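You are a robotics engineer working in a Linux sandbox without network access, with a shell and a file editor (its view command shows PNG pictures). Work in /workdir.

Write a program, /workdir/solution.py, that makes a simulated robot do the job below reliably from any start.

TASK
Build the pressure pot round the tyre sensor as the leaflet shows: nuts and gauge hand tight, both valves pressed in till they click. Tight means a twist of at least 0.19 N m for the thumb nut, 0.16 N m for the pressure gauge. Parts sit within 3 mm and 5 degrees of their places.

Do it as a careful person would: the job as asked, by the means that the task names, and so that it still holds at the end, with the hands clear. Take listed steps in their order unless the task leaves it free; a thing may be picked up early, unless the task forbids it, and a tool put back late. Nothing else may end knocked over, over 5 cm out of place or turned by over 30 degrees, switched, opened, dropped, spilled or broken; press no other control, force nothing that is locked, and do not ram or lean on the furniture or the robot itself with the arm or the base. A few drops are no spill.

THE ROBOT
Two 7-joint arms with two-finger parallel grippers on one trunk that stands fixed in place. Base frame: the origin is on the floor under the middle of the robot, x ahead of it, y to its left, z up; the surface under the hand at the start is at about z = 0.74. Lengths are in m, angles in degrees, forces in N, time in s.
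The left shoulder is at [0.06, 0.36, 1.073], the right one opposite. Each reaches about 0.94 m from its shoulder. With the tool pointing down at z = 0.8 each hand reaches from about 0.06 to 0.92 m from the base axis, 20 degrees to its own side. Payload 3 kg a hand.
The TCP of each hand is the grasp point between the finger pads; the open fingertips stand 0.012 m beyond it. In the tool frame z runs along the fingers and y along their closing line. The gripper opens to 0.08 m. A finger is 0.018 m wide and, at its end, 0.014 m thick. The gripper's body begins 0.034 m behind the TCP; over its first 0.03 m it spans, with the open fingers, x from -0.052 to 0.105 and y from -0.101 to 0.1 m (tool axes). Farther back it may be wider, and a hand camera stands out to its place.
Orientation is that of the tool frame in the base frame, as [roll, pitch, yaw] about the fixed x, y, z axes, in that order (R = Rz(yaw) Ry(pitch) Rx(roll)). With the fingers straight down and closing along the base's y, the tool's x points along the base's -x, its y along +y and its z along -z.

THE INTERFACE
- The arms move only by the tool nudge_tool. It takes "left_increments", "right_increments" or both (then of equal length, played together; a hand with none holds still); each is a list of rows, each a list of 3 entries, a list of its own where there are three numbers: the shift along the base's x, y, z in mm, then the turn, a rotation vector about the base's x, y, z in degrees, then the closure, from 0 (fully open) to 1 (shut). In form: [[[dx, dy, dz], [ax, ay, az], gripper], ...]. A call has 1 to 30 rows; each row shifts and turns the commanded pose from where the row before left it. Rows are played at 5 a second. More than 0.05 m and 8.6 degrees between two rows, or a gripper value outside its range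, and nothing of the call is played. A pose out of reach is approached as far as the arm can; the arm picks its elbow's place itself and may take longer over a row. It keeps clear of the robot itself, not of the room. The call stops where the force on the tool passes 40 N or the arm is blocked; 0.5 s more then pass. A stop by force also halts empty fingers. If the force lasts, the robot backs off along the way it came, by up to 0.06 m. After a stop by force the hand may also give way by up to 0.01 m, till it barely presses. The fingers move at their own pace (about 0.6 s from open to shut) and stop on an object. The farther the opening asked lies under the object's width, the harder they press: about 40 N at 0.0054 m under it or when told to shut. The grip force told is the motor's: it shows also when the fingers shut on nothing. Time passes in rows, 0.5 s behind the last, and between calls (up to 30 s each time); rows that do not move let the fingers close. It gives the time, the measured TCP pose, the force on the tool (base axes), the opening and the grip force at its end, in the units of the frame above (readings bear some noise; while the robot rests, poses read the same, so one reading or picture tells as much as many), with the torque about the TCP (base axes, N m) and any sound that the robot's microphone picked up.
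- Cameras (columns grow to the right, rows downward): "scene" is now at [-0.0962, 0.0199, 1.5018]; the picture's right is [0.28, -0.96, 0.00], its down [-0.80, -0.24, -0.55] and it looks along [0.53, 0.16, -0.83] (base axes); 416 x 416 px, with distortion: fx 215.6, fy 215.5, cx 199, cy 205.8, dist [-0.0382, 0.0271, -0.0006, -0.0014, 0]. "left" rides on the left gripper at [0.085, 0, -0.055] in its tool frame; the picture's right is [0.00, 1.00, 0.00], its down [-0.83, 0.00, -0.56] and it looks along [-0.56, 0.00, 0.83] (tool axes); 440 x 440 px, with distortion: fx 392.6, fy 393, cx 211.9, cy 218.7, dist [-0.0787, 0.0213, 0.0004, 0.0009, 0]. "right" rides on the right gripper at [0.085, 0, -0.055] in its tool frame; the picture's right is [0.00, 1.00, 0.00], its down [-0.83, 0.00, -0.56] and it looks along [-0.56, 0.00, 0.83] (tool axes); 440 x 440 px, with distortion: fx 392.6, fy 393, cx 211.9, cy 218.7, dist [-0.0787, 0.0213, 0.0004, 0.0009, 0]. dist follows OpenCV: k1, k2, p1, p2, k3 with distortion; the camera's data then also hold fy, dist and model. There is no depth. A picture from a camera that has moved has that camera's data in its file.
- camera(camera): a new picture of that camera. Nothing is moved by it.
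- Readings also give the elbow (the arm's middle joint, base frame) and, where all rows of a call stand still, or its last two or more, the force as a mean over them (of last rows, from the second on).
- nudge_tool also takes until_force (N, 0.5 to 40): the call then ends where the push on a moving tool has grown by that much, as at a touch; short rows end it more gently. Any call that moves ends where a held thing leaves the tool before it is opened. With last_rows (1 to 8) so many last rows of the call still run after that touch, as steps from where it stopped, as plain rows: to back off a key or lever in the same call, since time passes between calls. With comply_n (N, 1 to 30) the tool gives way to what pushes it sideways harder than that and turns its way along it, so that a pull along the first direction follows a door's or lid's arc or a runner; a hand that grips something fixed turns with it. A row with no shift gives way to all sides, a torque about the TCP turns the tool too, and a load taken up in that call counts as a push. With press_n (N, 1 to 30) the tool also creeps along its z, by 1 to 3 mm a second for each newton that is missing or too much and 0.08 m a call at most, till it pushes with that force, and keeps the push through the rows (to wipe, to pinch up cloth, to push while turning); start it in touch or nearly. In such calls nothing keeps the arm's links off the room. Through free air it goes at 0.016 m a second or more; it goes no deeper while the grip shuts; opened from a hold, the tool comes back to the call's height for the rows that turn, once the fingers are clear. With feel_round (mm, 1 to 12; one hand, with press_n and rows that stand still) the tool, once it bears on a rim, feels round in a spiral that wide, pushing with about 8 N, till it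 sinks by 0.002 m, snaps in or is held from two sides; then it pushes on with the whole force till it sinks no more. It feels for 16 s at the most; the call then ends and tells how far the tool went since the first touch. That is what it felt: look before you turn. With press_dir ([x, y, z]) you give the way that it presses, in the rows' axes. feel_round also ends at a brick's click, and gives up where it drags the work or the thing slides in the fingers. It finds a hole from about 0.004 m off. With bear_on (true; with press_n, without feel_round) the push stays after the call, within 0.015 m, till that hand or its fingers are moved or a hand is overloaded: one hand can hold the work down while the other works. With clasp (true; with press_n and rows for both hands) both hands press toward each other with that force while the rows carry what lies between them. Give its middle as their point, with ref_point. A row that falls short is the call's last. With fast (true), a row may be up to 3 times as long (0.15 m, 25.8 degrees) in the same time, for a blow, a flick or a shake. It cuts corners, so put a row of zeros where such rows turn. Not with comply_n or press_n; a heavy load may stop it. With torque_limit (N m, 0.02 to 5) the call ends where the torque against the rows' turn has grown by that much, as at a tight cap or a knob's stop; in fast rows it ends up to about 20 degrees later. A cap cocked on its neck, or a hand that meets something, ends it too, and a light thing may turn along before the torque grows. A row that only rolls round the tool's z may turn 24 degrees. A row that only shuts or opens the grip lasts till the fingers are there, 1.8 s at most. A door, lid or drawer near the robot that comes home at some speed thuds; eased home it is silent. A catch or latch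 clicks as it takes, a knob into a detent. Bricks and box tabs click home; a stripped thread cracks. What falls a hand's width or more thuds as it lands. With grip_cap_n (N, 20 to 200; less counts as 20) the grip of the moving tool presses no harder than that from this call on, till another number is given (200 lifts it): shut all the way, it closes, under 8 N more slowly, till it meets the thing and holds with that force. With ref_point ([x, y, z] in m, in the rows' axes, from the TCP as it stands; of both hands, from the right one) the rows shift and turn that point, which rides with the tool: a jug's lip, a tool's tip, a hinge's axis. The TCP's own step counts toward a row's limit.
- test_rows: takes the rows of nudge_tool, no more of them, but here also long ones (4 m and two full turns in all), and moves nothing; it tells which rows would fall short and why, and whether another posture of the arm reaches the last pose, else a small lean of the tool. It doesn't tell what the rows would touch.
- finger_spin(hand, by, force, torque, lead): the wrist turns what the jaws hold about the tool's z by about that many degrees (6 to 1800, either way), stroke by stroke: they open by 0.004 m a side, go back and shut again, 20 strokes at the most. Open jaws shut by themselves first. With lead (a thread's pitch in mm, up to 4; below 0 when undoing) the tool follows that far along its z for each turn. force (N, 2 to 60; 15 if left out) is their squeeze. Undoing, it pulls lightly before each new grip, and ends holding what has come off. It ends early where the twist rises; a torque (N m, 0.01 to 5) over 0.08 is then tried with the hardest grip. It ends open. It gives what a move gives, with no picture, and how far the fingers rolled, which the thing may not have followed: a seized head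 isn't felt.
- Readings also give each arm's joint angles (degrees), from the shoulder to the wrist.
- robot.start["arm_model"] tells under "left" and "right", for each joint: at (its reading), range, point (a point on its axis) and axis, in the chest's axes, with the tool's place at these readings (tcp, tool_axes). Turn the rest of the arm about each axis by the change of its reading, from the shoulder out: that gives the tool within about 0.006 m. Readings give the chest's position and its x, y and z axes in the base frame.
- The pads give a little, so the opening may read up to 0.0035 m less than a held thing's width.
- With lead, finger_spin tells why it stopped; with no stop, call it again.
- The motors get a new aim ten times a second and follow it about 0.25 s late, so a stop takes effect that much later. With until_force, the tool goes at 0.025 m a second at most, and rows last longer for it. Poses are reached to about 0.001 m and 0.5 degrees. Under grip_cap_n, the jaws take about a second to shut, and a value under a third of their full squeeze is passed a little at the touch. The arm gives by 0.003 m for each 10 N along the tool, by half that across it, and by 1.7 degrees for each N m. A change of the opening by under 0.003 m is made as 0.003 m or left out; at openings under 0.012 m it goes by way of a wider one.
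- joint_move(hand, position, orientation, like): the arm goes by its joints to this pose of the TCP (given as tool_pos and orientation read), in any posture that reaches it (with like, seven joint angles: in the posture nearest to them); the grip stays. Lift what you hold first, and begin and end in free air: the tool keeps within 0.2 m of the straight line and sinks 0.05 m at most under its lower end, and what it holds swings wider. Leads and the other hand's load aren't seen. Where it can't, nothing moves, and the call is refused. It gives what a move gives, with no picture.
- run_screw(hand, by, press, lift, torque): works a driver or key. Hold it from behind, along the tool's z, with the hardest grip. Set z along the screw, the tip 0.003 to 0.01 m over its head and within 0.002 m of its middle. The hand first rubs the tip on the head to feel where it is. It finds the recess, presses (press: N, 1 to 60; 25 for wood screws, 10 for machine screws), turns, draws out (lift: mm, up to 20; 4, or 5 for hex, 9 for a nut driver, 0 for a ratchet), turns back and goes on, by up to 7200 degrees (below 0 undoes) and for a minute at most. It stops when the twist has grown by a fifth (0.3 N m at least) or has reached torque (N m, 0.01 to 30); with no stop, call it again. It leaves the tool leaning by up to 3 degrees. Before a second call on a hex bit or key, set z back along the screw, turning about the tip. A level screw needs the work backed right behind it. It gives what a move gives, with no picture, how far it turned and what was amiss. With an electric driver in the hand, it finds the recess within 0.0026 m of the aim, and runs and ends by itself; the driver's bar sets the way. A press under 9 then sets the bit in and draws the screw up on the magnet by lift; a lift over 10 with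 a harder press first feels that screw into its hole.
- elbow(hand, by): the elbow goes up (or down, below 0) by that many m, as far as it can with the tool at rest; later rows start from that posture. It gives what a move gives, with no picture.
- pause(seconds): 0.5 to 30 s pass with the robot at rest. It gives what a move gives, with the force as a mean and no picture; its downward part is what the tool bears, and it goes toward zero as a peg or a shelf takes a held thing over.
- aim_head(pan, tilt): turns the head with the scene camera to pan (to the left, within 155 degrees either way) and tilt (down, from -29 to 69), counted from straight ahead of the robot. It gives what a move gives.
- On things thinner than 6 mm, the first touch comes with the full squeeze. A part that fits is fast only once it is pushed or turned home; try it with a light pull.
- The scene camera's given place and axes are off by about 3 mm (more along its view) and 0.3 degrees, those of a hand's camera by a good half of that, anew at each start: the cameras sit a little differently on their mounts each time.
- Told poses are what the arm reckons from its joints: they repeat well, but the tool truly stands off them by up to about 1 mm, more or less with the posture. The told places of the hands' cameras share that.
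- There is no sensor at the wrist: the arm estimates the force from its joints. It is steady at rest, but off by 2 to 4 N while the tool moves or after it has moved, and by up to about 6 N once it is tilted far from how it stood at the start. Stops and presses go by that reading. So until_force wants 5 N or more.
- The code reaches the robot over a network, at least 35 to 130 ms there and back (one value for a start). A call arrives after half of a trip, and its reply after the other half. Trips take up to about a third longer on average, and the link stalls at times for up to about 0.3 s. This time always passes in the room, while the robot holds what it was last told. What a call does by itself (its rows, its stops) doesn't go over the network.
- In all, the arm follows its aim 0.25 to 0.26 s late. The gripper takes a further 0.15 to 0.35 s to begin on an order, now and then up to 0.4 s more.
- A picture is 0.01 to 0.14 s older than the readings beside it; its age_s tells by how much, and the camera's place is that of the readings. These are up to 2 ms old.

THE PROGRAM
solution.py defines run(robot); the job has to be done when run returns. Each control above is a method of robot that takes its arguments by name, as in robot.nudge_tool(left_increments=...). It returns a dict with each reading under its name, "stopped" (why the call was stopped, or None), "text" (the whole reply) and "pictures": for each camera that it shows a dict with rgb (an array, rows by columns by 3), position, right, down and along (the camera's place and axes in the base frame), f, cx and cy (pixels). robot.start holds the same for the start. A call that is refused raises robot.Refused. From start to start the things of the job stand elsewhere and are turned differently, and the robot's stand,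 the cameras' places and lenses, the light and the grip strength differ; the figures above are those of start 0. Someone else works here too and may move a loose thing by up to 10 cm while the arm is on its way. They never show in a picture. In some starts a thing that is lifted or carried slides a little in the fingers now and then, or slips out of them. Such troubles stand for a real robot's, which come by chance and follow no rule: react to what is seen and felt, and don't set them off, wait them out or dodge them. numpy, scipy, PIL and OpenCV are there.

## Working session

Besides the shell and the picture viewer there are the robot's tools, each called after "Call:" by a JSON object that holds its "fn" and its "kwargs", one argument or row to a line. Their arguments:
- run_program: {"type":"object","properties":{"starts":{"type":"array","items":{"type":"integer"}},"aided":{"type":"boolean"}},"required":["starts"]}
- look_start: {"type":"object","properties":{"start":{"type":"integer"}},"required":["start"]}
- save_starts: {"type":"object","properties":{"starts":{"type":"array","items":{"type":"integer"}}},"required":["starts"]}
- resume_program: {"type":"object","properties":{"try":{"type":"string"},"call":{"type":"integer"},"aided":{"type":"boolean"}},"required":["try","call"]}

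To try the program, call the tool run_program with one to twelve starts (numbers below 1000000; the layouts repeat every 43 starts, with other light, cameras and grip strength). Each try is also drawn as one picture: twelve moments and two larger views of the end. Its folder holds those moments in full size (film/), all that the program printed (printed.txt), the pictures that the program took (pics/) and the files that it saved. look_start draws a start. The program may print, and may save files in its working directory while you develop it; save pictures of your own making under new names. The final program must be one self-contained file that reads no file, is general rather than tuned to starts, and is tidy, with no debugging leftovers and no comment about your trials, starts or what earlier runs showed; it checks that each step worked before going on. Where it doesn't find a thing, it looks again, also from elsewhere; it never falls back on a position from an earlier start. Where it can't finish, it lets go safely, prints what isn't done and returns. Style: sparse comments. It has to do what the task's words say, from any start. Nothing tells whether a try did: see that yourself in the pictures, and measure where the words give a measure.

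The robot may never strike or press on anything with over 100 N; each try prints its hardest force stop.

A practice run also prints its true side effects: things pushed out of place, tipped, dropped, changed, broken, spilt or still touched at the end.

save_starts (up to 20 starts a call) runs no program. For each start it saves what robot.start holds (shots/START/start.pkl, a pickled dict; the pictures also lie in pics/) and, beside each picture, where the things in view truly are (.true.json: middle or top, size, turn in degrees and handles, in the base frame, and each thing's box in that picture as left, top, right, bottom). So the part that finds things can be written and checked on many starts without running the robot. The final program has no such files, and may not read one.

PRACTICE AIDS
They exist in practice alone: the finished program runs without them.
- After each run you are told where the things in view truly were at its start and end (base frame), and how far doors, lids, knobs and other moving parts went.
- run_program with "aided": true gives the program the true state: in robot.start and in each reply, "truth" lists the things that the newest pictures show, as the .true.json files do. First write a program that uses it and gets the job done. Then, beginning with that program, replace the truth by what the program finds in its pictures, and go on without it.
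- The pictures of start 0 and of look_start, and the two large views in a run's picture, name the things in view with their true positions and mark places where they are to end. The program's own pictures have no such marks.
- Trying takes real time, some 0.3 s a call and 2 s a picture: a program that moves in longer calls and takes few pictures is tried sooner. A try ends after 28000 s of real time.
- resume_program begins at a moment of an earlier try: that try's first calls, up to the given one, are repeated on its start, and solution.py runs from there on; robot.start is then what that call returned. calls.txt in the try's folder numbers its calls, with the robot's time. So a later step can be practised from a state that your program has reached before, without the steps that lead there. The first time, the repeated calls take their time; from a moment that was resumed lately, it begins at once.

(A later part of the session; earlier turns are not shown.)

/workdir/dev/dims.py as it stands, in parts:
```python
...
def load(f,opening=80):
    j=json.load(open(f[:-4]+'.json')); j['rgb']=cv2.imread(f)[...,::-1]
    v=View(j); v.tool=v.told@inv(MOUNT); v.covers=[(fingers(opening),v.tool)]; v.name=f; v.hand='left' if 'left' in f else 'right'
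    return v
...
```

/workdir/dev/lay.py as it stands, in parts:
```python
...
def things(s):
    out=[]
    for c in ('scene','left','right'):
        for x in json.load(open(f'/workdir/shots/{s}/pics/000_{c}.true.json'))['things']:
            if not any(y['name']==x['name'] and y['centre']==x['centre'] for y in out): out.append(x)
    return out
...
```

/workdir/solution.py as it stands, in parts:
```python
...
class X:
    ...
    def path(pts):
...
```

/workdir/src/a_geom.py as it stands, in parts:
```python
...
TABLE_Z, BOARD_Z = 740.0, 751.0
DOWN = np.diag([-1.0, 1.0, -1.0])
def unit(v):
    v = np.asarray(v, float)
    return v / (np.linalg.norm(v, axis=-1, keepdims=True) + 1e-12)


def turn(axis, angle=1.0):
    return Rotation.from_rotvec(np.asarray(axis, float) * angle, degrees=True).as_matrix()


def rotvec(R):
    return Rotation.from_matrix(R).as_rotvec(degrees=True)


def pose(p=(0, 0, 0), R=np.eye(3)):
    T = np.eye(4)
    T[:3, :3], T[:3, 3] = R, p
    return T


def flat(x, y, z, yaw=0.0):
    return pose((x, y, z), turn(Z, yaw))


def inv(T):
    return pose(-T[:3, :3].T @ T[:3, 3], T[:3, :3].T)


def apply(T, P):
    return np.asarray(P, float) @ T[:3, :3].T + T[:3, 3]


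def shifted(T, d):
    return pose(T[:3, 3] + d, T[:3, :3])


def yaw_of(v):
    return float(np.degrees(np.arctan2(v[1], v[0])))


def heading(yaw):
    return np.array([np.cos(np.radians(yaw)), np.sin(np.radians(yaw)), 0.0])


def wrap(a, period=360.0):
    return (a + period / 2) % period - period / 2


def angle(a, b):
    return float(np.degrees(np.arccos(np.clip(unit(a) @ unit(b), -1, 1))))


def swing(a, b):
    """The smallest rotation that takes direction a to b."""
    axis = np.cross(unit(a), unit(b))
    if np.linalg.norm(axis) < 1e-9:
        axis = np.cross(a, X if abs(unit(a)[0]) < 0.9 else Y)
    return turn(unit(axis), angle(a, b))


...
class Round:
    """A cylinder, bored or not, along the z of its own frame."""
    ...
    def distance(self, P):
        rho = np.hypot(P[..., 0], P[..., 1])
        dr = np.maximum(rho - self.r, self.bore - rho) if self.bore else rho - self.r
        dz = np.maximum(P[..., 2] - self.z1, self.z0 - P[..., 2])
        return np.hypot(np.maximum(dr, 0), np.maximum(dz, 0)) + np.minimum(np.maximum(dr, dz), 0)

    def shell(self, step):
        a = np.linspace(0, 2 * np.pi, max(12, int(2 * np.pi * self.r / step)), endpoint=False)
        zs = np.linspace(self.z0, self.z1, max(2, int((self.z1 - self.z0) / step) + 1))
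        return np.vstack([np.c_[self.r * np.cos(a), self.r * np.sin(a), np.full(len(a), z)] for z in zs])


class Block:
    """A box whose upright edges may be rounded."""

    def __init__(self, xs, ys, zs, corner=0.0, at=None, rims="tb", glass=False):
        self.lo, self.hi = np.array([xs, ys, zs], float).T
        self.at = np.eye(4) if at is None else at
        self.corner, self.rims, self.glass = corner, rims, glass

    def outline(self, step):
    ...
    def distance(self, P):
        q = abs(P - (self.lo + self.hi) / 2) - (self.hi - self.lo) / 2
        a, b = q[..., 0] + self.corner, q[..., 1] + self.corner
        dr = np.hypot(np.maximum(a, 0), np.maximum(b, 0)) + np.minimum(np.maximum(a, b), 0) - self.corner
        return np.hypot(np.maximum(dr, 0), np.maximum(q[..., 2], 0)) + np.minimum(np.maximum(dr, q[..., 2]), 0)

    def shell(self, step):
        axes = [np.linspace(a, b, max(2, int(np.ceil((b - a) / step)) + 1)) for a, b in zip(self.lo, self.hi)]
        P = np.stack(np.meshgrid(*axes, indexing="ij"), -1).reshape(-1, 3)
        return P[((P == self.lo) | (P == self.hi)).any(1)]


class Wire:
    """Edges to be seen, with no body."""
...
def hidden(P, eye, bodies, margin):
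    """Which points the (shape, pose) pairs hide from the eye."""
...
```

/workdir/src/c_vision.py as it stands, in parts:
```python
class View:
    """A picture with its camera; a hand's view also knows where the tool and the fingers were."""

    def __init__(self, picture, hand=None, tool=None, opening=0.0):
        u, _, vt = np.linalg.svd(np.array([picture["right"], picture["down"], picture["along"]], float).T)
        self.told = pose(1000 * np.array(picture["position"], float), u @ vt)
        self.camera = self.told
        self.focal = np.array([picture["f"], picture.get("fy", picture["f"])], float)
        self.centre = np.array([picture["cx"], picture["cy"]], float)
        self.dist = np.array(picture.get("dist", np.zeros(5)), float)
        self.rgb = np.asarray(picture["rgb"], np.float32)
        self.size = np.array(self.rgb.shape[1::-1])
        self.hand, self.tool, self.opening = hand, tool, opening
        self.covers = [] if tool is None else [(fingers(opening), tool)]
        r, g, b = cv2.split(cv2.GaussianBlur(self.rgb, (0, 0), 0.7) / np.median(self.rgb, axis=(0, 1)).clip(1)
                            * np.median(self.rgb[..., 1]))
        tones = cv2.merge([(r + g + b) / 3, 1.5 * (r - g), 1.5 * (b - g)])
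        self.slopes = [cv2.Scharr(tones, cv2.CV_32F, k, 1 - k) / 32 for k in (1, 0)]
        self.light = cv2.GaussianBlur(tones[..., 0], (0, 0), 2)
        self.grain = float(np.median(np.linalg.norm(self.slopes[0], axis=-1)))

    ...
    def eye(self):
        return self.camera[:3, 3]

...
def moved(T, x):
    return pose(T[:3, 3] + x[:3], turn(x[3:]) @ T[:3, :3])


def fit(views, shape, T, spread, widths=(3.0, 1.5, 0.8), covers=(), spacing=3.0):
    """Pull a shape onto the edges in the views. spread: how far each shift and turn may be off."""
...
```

```bash
cd /workdir; cat > src/b_models.py <<'E'
ROD_RADIUS, ROD_TOP, PLATE_TOP, DISC_TOP, SOCKET_TOP = 61.5, 103.0, 13.0, 23.3, 27.1
SEAL_HEIGHT, TUBE_HEIGHT, LID_PLATE, LID_TOP, WASHER_HEIGHT = 4.0, 54.0, 8.0, 28.0, 3.0
LID_LEVEL = PLATE_TOP + 2 * SEAL_HEIGHT + TUBE_HEIGHT
RODS = [ROD_RADIUS * heading(a) for a in (0, 120, 240)]
SOCKETS = {"safety valve": np.array([-78.5, -55.4, SOCKET_TOP]), "filler valve": np.array([-78.5, 55.4, SOCKET_TOP])}
STEM = pose((14.5, 0, 8), turn(Y, 69.7))

SHAPES = {
    "base": [Block((-97.2, 77.8), (-80, 80), (0, PLATE_TOP)),
             Round(47.8, PLATE_TOP, DISC_TOP - 2, wall=False), Round(45.8, DISC_TOP - 2, DISC_TOP, rims="t", wall=False),
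             Round(10.9, PLATE_TOP, SOCKET_TOP, 3.7, pose(SOCKETS["safety valve"] * [1, 1, 0]), holes="t"),
             Round(10.9, PLATE_TOP, SOCKET_TOP, 6.2, pose(SOCKETS["filler valve"] * [1, 1, 0]), holes="t"),
             *[Round(3, PLATE_TOP, ROD_TOP, at=pose(p), rims="t") for p in RODS]],
    "safety valve": [Round(3.4, 0, 11.5, rims="b"), Round(7.85, 11.5, 29.6, rims="b"), Round(9.85, 29.6, 37.7)],
    "filler valve": [Round(4.8, 0, 11.7, rims="b"), Round(8.8, 11.7, 27.6), Round(6, 27.6, 29.5, rims="", wall=False),
                     Round(3.6, 29.5, 47.7, rims="t")],
    "sensor": [Block((-14.6, 14.6), (-32.9, 32.9), (0, 12.8), 8), Block((-8.1, 8.1), (3.8, 25.9), (12.8, 12.81), rims="t"),
               Round(6.7, 3, 20, at=STEM, rims="t"), Round(4.4, 20, 31, at=STEM, rims="", wall=False),
               Round(3.7, 31, 37.5, at=STEM)],
    "seal": [Round(56.5, 0, SEAL_HEIGHT, 48.4)],
    "tube": [Round(54.5, 0, TUBE_HEIGHT, 48.4, glass=True)],
    "lid": [Round(57.4, 0, LID_PLATE, arcs=lambda a: abs(wrap(a, 120)) > 11.5), Round(16, LID_PLATE, LID_TOP, 6.4, holes="t"),
            *[Round(12.1, 0, LID_PLATE, 3.6, flat(*p, yaw_of(p)), arcs=lambda a: abs(wrap(a)) < 112) for p in RODS]],
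    "washer": [Round(8.8, 0, WASHER_HEIGHT, 3.8)],
    "nut": [Round(7.4, 0, 5, 3.1, rims="b"), Round(12.6, 5, 14.7, 3.1)],
    "gauge": [Round(5, 0, 19, rims="b"), Round(25, 19, 35.5), Round(25.4, 35.5, 40.6, rims="t"),
              Round(22.5, 40.6, 40.61, rims="t", wall=False)],
}

# The board's frame lies on its top face, x away from the robot.
PEGS = [np.array([-35.0, y, 8.0]) for y in (-150, -205, -260)]
HOLDERS = [Round(12.2, 0, 14.3, 4.3, flat(-75, -330, 0), holes="t"), Round(13.6, 0, 14.3, 5.6, flat(0, -330, 0), holes="t"),
           Round(13.6, 0, 14.3, 5.6, flat(95, -330, 0), holes="t")]
RAILS = [Block((x - 60, x + 60), (y + s - 2.5, y + s + 2.5), (0, 8), rims="t")
         for x, y in ((85, 330), (-65, 330), (80, -190)) for s in (-30, 30)]
BOARD = [Block((-165, 165), (-400, 400), (TABLE_Z - BOARD_Z, 0), rims="t"), *HOLDERS, *RAILS,
         *[Round(5.5, 0, 8, at=pose(p * [1, 1, 0]), rims="", wall=False) for p in PEGS]]
# The leaflet's frame lies on the table at the middle of its front foot.
LEAFLET = [Block((0, 60), (-210, 210), (0, 282), at=pose(R=turn(Y, 20)))]

MOUNT = pose((85, 0, -54.45), np.array([Y, -unit([0.8266, 0, 0.5628]), unit([-0.5628, 0, 0.8266])]).T)
PAD_OUTLINE = np.array([
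    [9.81, 8.74, -2.06], [9.82, 8.52, 9.22], [9.68, -1.95, 9.11], [1.66, 0.23, 13.06], [1.49, 0.29, 11.02],
    [-3.29, 0.22, 13.18], [-8.02, 0.21, 11.98], [-10.3, 0.5, 7.39], [-6.39, 0.48, 2.37], [-9.46, 0.25, 1.98],
    [-6.73, -0.85, -5.9], [-7.22, 7.55, -5.82]])
TIP = 12.0
PALM = [Block((-23, 23), (-103, 103), (-66, -34)), Block((-31, 31), (-103, 103), (-120, -66)),
        Block((-53, -23), (-19, 19), (-80, -41)),
        Block((-20, 20), (-18, 18), (-26, 1), at=MOUNT @ pose(R=turn(Z, 90))),
        Block((23, 80), (-7, 7), (-100, -70)), Round(47, -260, -107)]


def fingers(opening):
    half = opening / 2
    return [Block((-w, w), sorted((s * (half + a), s * (half + b))), zs)
            for s in (-1, 1) for w, a, b, zs in ((9, 0, 14.5, (-6, TIP)), (10, 7, 21, (-16, -6)), (11, 11, 27, (-34, -16)))]


def pad_outlines(opening):
    return [Wire((PAD_OUTLINE + Y * opening / 2) * [1, s, 1]) for s in (-1, 1)]
E
python3 - <<'E'
s=open('/workdir/src/a_geom.py').read()
old=s[s.index("    def shell(self, step):\n        a = np.linspace"):s.index("class Block")]
new='''    def shell(self, step):
        rings = [(self.r, z) for z in np.linspace(self.z0, self.z1, int((self.z1 - self.z0) / step) + 2)]
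        rings += [(r, z) for r in np.arange(self.bore, self.r, step) for z in (self.z0, self.z1)]
        P = []
        for r, z in rings:
            a = np.linspace(0, 2 * np.pi, max(8, int(2 * np.pi * r / step)), endpoint=False)
            P.append(np.c_[r * np.cos(a), r * np.sin(a), np.full(len(a), z)])
        return np.vstack(P)


'''
s=s.replace(old,new)
open('/workdir/src/a_geom.py','w').write(s)
s=open('/workdir/src/c_vision.py').read()
s=s.replace("def __init__(self, picture, hand=None, tool=None, opening=0.0):","def __init__(self, picture, opening=None, mount=None):")
s=s.replace("        self.camera = self.told\n","        self.camera = self.told\n")
s=s.replace('''        self.hand, self.tool, self.opening = hand, tool, opening
        self.covers = [] if tool is None else [(fingers(opening), tool)]
''','''        self.opening, self.covers = opening, []
        if opening is not None:
            self.tool = self.told @ inv(MOUNT)
            self.camera = self.tool @ mount
            self.covers = [(fingers(opening), self.tool)]
''')
s+='''

def find_mount(view):
    """Where the camera really sits on its hand, from the outline of the open finger pads."""
    bare = copy.copy(view)
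    bare.camera, bare.covers = MOUNT, []
    T, share = max((fit([bare], pad_outlines(view.opening), pose(depth * MOUNT[:3, 2]), [2, 2, 2, 0.1, 0.1, 0.1],
                        (8, 5, 3, 1.5, 0.8, 0.8), spacing=2) for depth in (0, -4, 4)), key=lambda found: found[1])
    return inv(T) @ MOUNT, share
'''
open('/workdir/src/c_vision.py','w').write(s)
s=open('/workdir/src/a_geom.py').read()
open('/workdir/src/a_geom.py','w').write("import copy\n\n"+s)
E
cat > src/e_arm.py <<'E'
class Trouble(Exception):
    """A step did not go as it should."""


class Chain:
    """The kinematics of one arm, for many postures at once."""

    def __init__(self, model, chest):
        self.at = np.array(model["at"], float)
        self.low, self.high = np.array(model["range"], float).T
        self.points = apply(chest, 1000 * np.array(model["point"]))
        self.axes = unit(np.array(model["axis"]) @ chest[:3, :3].T)
        self.tool = chest @ pose(1000 * np.array(model["tcp"]), np.array(model["tool_axes"]).T)

    def forward(self, q):
        R, p = np.tile(np.eye(3), (len(q), 1, 1)), np.zeros((len(q), 3))
        points, axes = [], []
        for k in range(7):
            points.append(R @ self.points[k] + p)
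            axes.append(R @ self.axes[k])
            R = R @ turn(np.outer(q[:, k] - self.at[k], self.axes[k]))
            p = points[-1] - R @ self.points[k]
        return R @ self.tool[:3, :3], R @ self.tool[:3, 3] + p, np.stack(points, 1), np.stack(axes, 1)

    def solve(self, poses, seed, rounds):
        """Joint angles for the poses with the last joint left unbounded, and how far each falls short."""
        q = np.array(np.broadcast_to(seed, (len(poses), 7)), float)
        for _ in range(rounds + 1):
            R, p, points, axes = self.forward(q)
            error = np.c_[(poses[:, :3, 3] - p) / 300, np.radians(rotvec(poses[:, :3, :3] @ R.transpose(0, 2, 1)))]
            J = np.concatenate([np.cross(axes, p[:, None] - points) / 300, axes], 2)
            step = (J @ np.linalg.solve(J.transpose(0, 2, 1) @ J + 2e-3 * np.eye(6), error[..., None]))[..., 0]
            q += np.degrees(step * np.minimum(1, 0.3 / (abs(step).max(1, keepdims=True) + 1e-9)))
            q[:, :6] = np.clip(q[:, :6], self.low[:6], self.high[:6])
        return q, 300 * np.linalg.norm(error, axis=1)

    def postures(self, poses):
        """Joint angles near the rest posture, whatever the roll about the tool."""
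        upright = np.array([pose(T[:3, 3], swing(self.tool[:3, 2], T[:3, 2]) @ self.tool[:3, :3]) for T in poses])
        keys, first, back = np.unique(upright.round(2).reshape(-1, 16), axis=0, return_index=True, return_inverse=True)
        q, short = self.solve(upright[first], self.at, 30)
        q, short = q[back.ravel()], short[back.ravel()]
        R, _, _, axes = self.forward(q)
        middle = (self.low[6] + self.high[6]) / 2
        q[:, 6] = middle + wrap(q[:, 6] + (rotvec(poses[:, :3, :3] @ R.transpose(0, 2, 1)) * axes[:, 6]).sum(1) - middle)
        return q, short

    def strain(self, q, short):
        """Nought for an easy posture, growing towards the joints' limits and the stretched arm."""
        room = np.minimum(q - self.low, self.high - q)
        cost = (np.clip(1 - room / 35, 0, None) ** 2).sum(1) * 4 + np.clip((60 - q[:, 3]) / 20, 0, None) ** 2
        return np.where((short < 1) & (room.min(1) > 4) & (q[:, 3] > 33), cost, np.inf)


def between(A, B, stride=40.0, twist=None):
    """Poses from A to B, one a row, rolling by the given twist about the tool."""
    lean = rotvec(swing(A[:3, 2], B[:3, 2]))
    if twist is None:
        twist = yaw_of((turn(lean) @ A[:3, :3]).T @ B[:3, 0])
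    shift = B[:3, 3] - A[:3, 3]
    n = int(max(np.linalg.norm(shift) / stride, np.hypot(np.linalg.norm(lean), twist) / 8.2)) + 1
    return [pose(A[:3, 3] + k / n * shift, turn(lean, k / n) @ A[:3, :3] @ turn(Z, twist * k / n)) for k in range(1, n + 1)]


def ahead(T, d):
    return shifted(T, d * T[:3, 2])


class Link:
    """The robot and its latest readings."""

    def __init__(self, robot):
        self.robot, self.state = robot, robot.start

    def call(self, name, **arguments):
        try:
            reply = getattr(self.robot, name)(**arguments)
        except self.robot.Refused as refusal:
            raise Trouble(f"{name} was refused: {refusal}") from None
        if "time_s" in reply:
            self.state = reply
        return reply


class Arm:
    def __init__(self, link, name):
        self.link, self.name = link, name
        self.side = 1 if name == "left" else -1
        state = link.state
        chest = pose(1000 * np.array(state["chest position"]), np.array(state["chest axes"]).T)
        self.chain = Chain(state["arm_model"][name], chest)
        self.aim, self.closure, self.mount = self.tool, 0.0, MOUNT
        self.held, self.hold = None, None

    def reading(self, what):
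        return np.array(self.link.state[f"{self.name}_{what}"], float)

    @property
    def tool(self):
        return pose(1000 * self.reading("tool_pos"), Rotation.from_euler("xyz", self.reading("orientation"), degrees=True).as_matrix())

    @property
    def opening(self):
        return 1000 * float(self.reading("grip_width"))

    def rows(self, poses):
        return [[(B[:3, 3] - A[:3, 3]).tolist(), rotvec(B[:3, :3] @ A[:3, :3].T).tolist(), self.closure]
                for A, B in zip([self.aim, *poses], poses)]

    def play(self, poses, **options):
        for k in range(0, len(poses), 30):
            chunk = poses[k:k + 30]
            reply = self.link.call("nudge_tool", **{self.name + "_increments": self.rows(chunk)}, **options)
            astray = np.linalg.norm(self.tool[:3, 3] - chunk[-1][:3, 3]) > 4
            self.aim = self.tool if reply["stopped"] or astray or "press_n" in options else chunk[-1]
            if reply["stopped"]:
                break
        return reply

    def follow(self, poses):
        reply = self.play(poses)
        miss = inv(poses[-1]) @ self.tool
        if reply["stopped"] or np.linalg.norm(miss[:3, 3]) > 5 or np.linalg.norm(rotvec(miss[:3, :3])) > 3:
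            raise Trouble(f"the {self.name} hand did not get there: {reply['stopped']}")

    def line(self, T, stride=20.0):
        self.follow(between(self.aim, T, stride))

    def trim(self, T, within=0.35, tries=4):
        """Take out what the arm's friction leaves between the tool and the pose."""
        for _ in range(tries):
            now = self.tool
            error = T[:3, 3] - now[:3, 3]
            if np.linalg.norm(error) < within:
                break
            self.play([pose(self.aim[:3, 3] + 0.7 * error, T[:3, :3])])

    def touch(self, direction, length, force=6.0, stride=2.0):
        """Move until something pushes back; tells whether it did."""
        return bool(self.play(between(self.aim, shifted(self.aim, length * direction), stride), until_force=force)["stopped"])

    def grip(self, opening, **options):
        self.closure = float(np.clip(1 - opening / 80, 0, 1))
        return self.play([self.aim], **options)

    def picture(self):
        return View(self.link.call("camera", camera=self.name)["pictures"][self.name], self.opening, self.mount)

    def reaches(self, poses):
        """Whether the joints can follow these poses from where they are."""
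        q = self.reading("joint angles")[None]
        for T in poses[1::2] + poses[-1:]:
            q, short = self.chain.solve(T[None], q, 4)
            if short[0] > 6 or not self.chain.low[6] + 2 < q[0, 6] < self.chain.high[6] - 2:
                return False
        return True
E
cat > src/f_plan.py <<'E'
class Thing:
    def __init__(self, kind, T):
        self.kind, self.T, self.shape = kind, T, SHAPES[kind]
        self.fitted = False

    @property
    def body(self):
        return self.shape, self.T

    @property
    def centre(self):
        return apply(self.T, MIDDLES[self.kind])


MIDDLES = {kind: Z * (shell(shape, 5)[:, 2].max() / 2 if kind != "base" else DISC_TOP) for kind, shape in SHAPES.items()}


class World:
    """What is known to stand on the table."""

    def __init__(self):
        self.board, self.leaflet, self.things = None, None, []

    def bodies(self, skip=()):
        fixed = [(shape, T) for shape, T in ((BOARD, self.board), (LEAFLET, self.leaflet)) if T is not None]
        return fixed + [thing.body for thing in self.things if thing not in skip]

    def ground(self, p):
        x, y, _ = apply(inv(self.board), p)
        return BOARD_Z if abs(x) < 165 and abs(y) < 400 else TABLE_Z

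    def clearance(self, shape, poses, skip=(), enough=30.0):
        """For each pose, how far the shape keeps from everything."""
        poses = np.asarray(poses)
        own = shell(shape, 14)
        points = own @ poses[:, :3, :3].transpose(0, 2, 1) + poses[:, None, :3, 3]
        out = np.minimum(points[..., 2].min(1) - TABLE_Z, enough)
        broad = [(BOARD[:1], self.board), (LEAFLET, self.leaflet)]
        out = np.minimum(out, distance(points, [body for body in broad if body[1] is not None]).min(1))
        small = [thing.body for thing in self.things if thing not in skip]
        if self.board is not None:
            small.append((BOARD[1:], self.board))
        if not small:
            return out
        cloud = np.vstack([apply(T, cached_shell(pieces)) for pieces, T in small])
        cloud = cloud[cloud[:, 2] > points[..., 2].min() - enough]
        low, high = own.min(0) - enough, own.max(0) + enough
        for k, T in enumerate(poses):
            if out[k] > 0:
                near = apply(inv(T), cloud[cloud[:, 2] > points[k, :, 2].min() - enough])
                near = near[((near > low) & (near < high)).all(1)]
                out[k] = min(out[k], distance(near, [(shape, np.eye(4))]).min(initial=enough))
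        return out


SHELLS = {}


def cached_shell(pieces):
    for piece in pieces:
        if piece not in SHELLS:
            SHELLS[piece] = shell([piece], 5)
    return np.vstack([SHELLS[piece] for piece in pieces])


def placed(shape, T):
    """The shape as it lies in a frame where its pose is T."""
    pieces = [copy.copy(piece) for piece in shape]
    for piece in pieces:
        piece.at = T @ piece.at
    return pieces


def crowding(room, least, ample):
    return np.where(room < least, np.inf, 4 * np.clip((ample - room) / (ample - least), 0, None) ** 2)


class Mover:
    """Takes the hands from place to place, clear of the world and of each other."""

    def __init__(self, robot):
        self.link = Link(robot)
        self.arms = [Arm(self.link, name) for name in ("right", "left")]
        self.world = World()

    def other(self, arm):
        return self.arms[arm is self.arms[0]]

    def strain(self, arm, poses):
        q, short = arm.chain.postures(poses)
        points = arm.chain.forward(q)[2]
        forearm = points[:, 4, None] + np.linspace(0, 0.6, 4)[:, None] * (points[:, 3] - points[:, 4])[:, None]
        room = np.minimum(distance(forearm, self.world.bodies()), forearm[..., 2] - TABLE_Z).min(1)
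        return np.where(room > 85, arm.chain.strain(q, short), np.inf)

    def rate(self, arm, poses, opening, skip=(), back=45.0, snug=0.5):
        """The cost of bringing the hand to each pose along its fingers; infinite where it cannot."""
        poses = np.array(poses)
        stands = [poses] + [np.array([ahead(T, -d) for T in poses]) for d in (back / 3, back) if back]
        cost = self.strain(arm, poses)
        if back:
            cost = np.maximum(cost, self.strain(arm, stands[-1]))
        for shape, least, ample in ((PALM, 2.5, 16), (fingers(opening), snug, snug + 3)):
            live = np.flatnonzero(np.isfinite(cost))
            if len(live):
                room = np.min([self.world.clearance(shape, stand[live], skip, ample) for stand in stands], 0)
                cost[live] += crowding(room, least, ample)
        return cost

    def outline(self, arm):
        return PALM + fingers(arm.opening) + (placed(arm.held.shape, arm.hold) if arm.held else [])

    def routes(self, arm, goal):
        start = arm.aim
        twist = yaw_of((swing(start[:3, 2], goal[:3, 2]) @ start[:3, :3]).T @ goal[:3, 0])
        for height in (0, 860, 900, 950, 1010, 1080):
            if 0 < height < min(start[2, 3], goal[2, 3]) + 10:
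                continue
            up, over = (shifted(T, Z * max(0, height - T[2, 3])) for T in (start, goal))
            for roll in (twist, twist - np.copysign(360, twist)):
                yield ((between(start, up, 30) if height > start[2, 3] else []) + between(up, over, twist=roll)
                       + (between(over, goal, 25) if height > goal[2, 3] else []))

    def travel(self, arm, goal, alone=True):
        if alone:
            self.park(self.other(arm))
        shape, skip = self.outline(arm), [arm.held]
        ends = self.world.clearance(shape, [arm.aim, goal], skip)
        for route in self.routes(arm, goal):
            along = np.array([T[:3, 3] for T in route])
            need = np.minimum.reduce([np.full(len(route), 20.0)] + [
                end - 1 + 0.15 * np.linalg.norm(along - T[:3, 3], axis=1) for end, T in zip(ends, (arm.aim, goal))])
            if (self.world.clearance(shape, route, skip) >= need).all() and arm.reaches(route):
                return arm.follow(route)
        self.swing_over(arm, goal)

    def swing_over(self, arm, goal):
        """Reach the goal by way of the joints, high above the table."""
        rest = np.array([430, 200 * arm.side, 1080])
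        arm.line(shifted(arm.aim, Z * np.clip(960 - arm.aim[2, 3], 0, None)))
        arm.line(pose(rest, arm.aim[:3, :3]), 40)
        over = pose(rest, goal[:3, :3])
        like = arm.chain.postures(over[None])[0][0]
        self.link.call("joint_move", hand=arm.name, position=(rest / 1000).tolist(), like=like.tolist(),
                       orientation=Rotation.from_matrix(over[:3, :3]).as_euler("xyz", degrees=True).tolist())
        arm.aim = arm.tool
        arm.line(shifted(goal, Z * np.clip(960 - goal[2, 3], 0, None)), 40)
        arm.line(goal)

    def park(self, arm):
        rest = pose((360, 440 * arm.side, 1080), DOWN)
        if np.linalg.norm(arm.aim[:3, 3] - rest[:3, 3]) > 20:
            self.travel(arm, rest, alone=False)

    def viewpoints(self, arm, target, reach, unlike=(), skip=()):
        """Tool poses that centre the target in the picture, and their costs."""
        poses = []
        for yaw in range(-180, 180, 30):
            for pitch in (34, 22, 10, -5):
                R = turn(Z, yaw) @ turn(Y, pitch) @ DOWN
                poses.append(pose(target - R @ (MOUNT[:3, 3] + reach * MOUNT[:3, 2]), R))
        poses = np.array(poses)
        cost = self.strain(arm, poses)
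        live = np.flatnonzero(np.isfinite(cost))
        if len(live):
            cost[live] += crowding(self.world.clearance(self.outline(arm), poses[live], [arm.held]), 15, 30)
        others = self.world.bodies([*skip, arm.held])
        for k in np.flatnonzero(np.isfinite(cost)):
            sight = poses[k, :3, :3] @ MOUNT[:3, 2]
            cost[k] += angle(sight, -Z) / 20 + np.linalg.norm(rotvec(poses[k, :3, :3] @ arm.aim[:3, :3].T)) / 90
            cost[k] += sum(max(0, 38 - angle(sight, target - view.eye)) / 3 for view in unlike)
            cost[k] += 6 * hidden(target + np.array([[8, 0, 5], [-8, 0, 5], [0, 8, 5], [0, -8, 5]]), target - reach * sight, others, 0).mean()
        return poses, cost

    def look(self, target, reach, arm=None, unlike=(), skip=()):
        """Take a picture of the place with the hand that is best suited."""
        options = []
        for hand in [arm] if arm else [a for a in self.arms if not a.held]:
            for farther, penalty in ((0, 0), (70, 2.5)):
                poses, cost = self.viewpoints(hand, target, reach + farther, unlike, skip)
                away = np.linalg.norm(hand.aim[:2, 3] - target[:2]) / 250 - hand.side * target[1] / 300
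                options.append((cost.min() + penalty + away, hand, poses[cost.argmin()]))
                if cost.min() < 4:
                    break
        cost, hand, goal = min(options, key=lambda option: option[0])
        if not np.isfinite(cost):
            raise Trouble("there is no way to look at that place")
        self.travel(hand, goal)
        view = hand.picture()
        view.arm = hand
        return view
E
cat > dev/build.py <<'E'
import sys,glob
parts=[open(f).read().strip('\n') for f in sorted(glob.glob('/workdir/src/*.py'))]
skip=[a[1:] for a in sys.argv[1:] if a.startswith('-')]
parts=[open(f).read().strip('\n') for f in sorted(glob.glob('/workdir/src/*.py')) if not any(f.split('/')[-1].startswith(k) for k in skip)]
parts+=[open('/workdir/dev/'+a).read().strip('\n') for a in sys.argv[1:] if not a.startswith('-')]
open('/workdir/solution.py','w').write('\n\n\n'.join(parts)+'\n')
E
cat > dev/x_collect.py <<'E'
import json,time
def run(robot):
    m=Mover(robot); log=[]
    T=robot.start['truth']; T=T['things'] if isinstance(T,dict) else T
    for a in m.arms: m.park(a)
    m.link.call('aim_head',pan=8,tilt=50)
    T=m.link.call('camera',camera='scene')['truth']; T=T['things'] if isinstance(T,dict) else T
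    json.dump(T,open('truth.json','w'))
    P=lambda t:np.array(t['centre'])*1000
    b=[t for t in T if 'board' in t['name']][0]; m.world.board=B=flat(*P(b)[:2],BOARD_Z,b['yaw']+90)
    m.world.leaflet=B@flat(170,0,-11)
    kinds={'pot base':'base','sealed tyre sensor':'sensor','rubber seal':'seal','pot tube':'tube','pot lid':'lid','thumb nut':'nut','pressure gauge':'gauge','filler valve':'filler valve','safety valve':'safety valve'}
    for t in T:
        if t['name']=='pot base': m.world.things.append(Thing('base',flat(*(P(t)+10*heading(t['yaw']+90))[:2],BOARD_Z,t['yaw']+90)))
        if t['name'] in('pot tube','pressure gauge'): m.world.things.append(Thing(kinds[t['name']],flat(*P(t)[:2],BOARD_Z)))
    def shot(tag,p,d,**k):
        try:
            v=m.look(p,d,**k); log.append([tag,v.arm.name,v.told[:3,3].tolist(),v.arm.tool.tolist(),v.arm.reading('joint angles').tolist(),v.arm.chain.postures(v.arm.aim[None])[0][0].tolist(),v.opening]); return v
        except Trouble as e: print(tag,e)
    R,L=m.arms
    for k,(x,y) in enumerate([(-90,-370),(70,-370),(70,-140),(-90,-140),(-90,90),(70,90),(70,310),(-90,310)]):
        shot('survey',apply(B,[x,y,0]),330,arm=R if k<4 else L)
    for t in sorted([t for t in T if t['name'] in kinds],key=lambda t:-t['centre'][1]):
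        k=kinds[t['name']]; p=P(t); d={'base':250,'seal':200,'tube':220,'lid':200,'sensor':170,'gauge':170}.get(k,150)
        if k=='base': p[2]=775
        v=shot(k,p,d,skip=[x for x in m.world.things if x.kind==k])
        if v and k!='seal': shot(k,p,d,arm=v.arm,unlike=[v],skip=[x for x in m.world.things if x.kind==k])
    json.dump(log,open('log.json','w'))
E
python3 dev/build.py x_collect.py; cat > dev/fake.py <<'E'
"a crude stand-in robot for dry runs of the motion code"
import pickle,json,numpy as np,time,sys
sys.path.insert(0,'/workdir'); import solution as S
class Fake:
    class Refused(Exception): pass
    def __init__(s,k):
        s.start=pickle.load(open(f'/workdir/shots/{k}/start.pkl','rb')); s.truth=json.load(open(f'/workdir/shots/{k}/pics/000_scene.true.json'))['things']; s.start['truth']=s.truth
        s.st={a:b for a,b in s.start.items()}; l=S.Link(s); s.arms={h:S.Arm(l,h) for h in('left','right')}; s.rows=0
    def nudge_tool(s,**k):
        s.st=dict(s.st)
        for h,a in s.arms.items():
            q=np.array(s.st[h+'_joint angles'])[None]
            for d,w,g in k.get(h+'_increments',[]):
                assert np.linalg.norm(d)<=50 and np.linalg.norm(w)<=8.6
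                a.aim=S.moved(a.aim,np.r_[d,w]); q,sh=a.chain.solve(a.aim[None],q,4); s.st[h+'_grip_width']=0.08*(1-g); s.rows+=1
            s.st[h+'_joint angles']=q[0].tolist(); s.st[h+'_tool_pos']=(a.aim[:3,3]/1000).tolist(); s.st[h+'_orientation']=S.Rotation.from_matrix(a.aim[:3,:3]).as_euler('xyz',degrees=True).tolist()
        return s.st
    def joint_move(s,hand,position,orientation,like):
        print('joint_move'); s.arms[hand].aim=S.pose(np.array(position)*1000,S.Rotation.from_euler('xyz',orientation,degrees=True).as_matrix()); s.st[hand+'_joint angles']=like; return s.nudge_tool()
    def aim_head(s,**k): return s.st
    def camera(s,camera):
        p=dict(s.start['pictures'][camera])
        if camera!='scene':
            C=s.arms[camera].aim@S.MOUNT; p.update(position=C[:3,3]/1000,right=C[:3,0],down=C[:3,1],along=C[:3,2])
        return {'pictures':{camera:p},'truth':s.truth}
if __name__=='__main__':
    for k in sys.argv[1:]:
        t=time.time(); f=Fake(int(k)); S.run(f); print(k,f.rows,time.time()-t)
E
cd /tmp && python3 /workdir/dev/fake.py 0 38 21
```

```text
0 311 5.378390073776245
38 319 4.64906644821167
21 287 4.955415725708008
```

```bash
cd /workdir; ls; ls src dev; wc -l src/*.py dev/x_collect.py
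```

```text
dev
pics
runs
shots
solution.py
src
start0
v
dev:
build.py
d1.py
d2.py
d3.py
d4.py
d5.py
dims.py
fake.py
lay.py
lay2.py
lib0.py
mont.py
vw.py
x_collect.py

src:
a_geom.py
b_models.py
c_vision.py
e_arm.py
f_plan.py
  218 src/a_geom.py
   60 src/b_models.py
  152 src/c_vision.py
  156 src/e_arm.py
  191 src/f_plan.py
   28 dev/x_collect.py
  805 total
```

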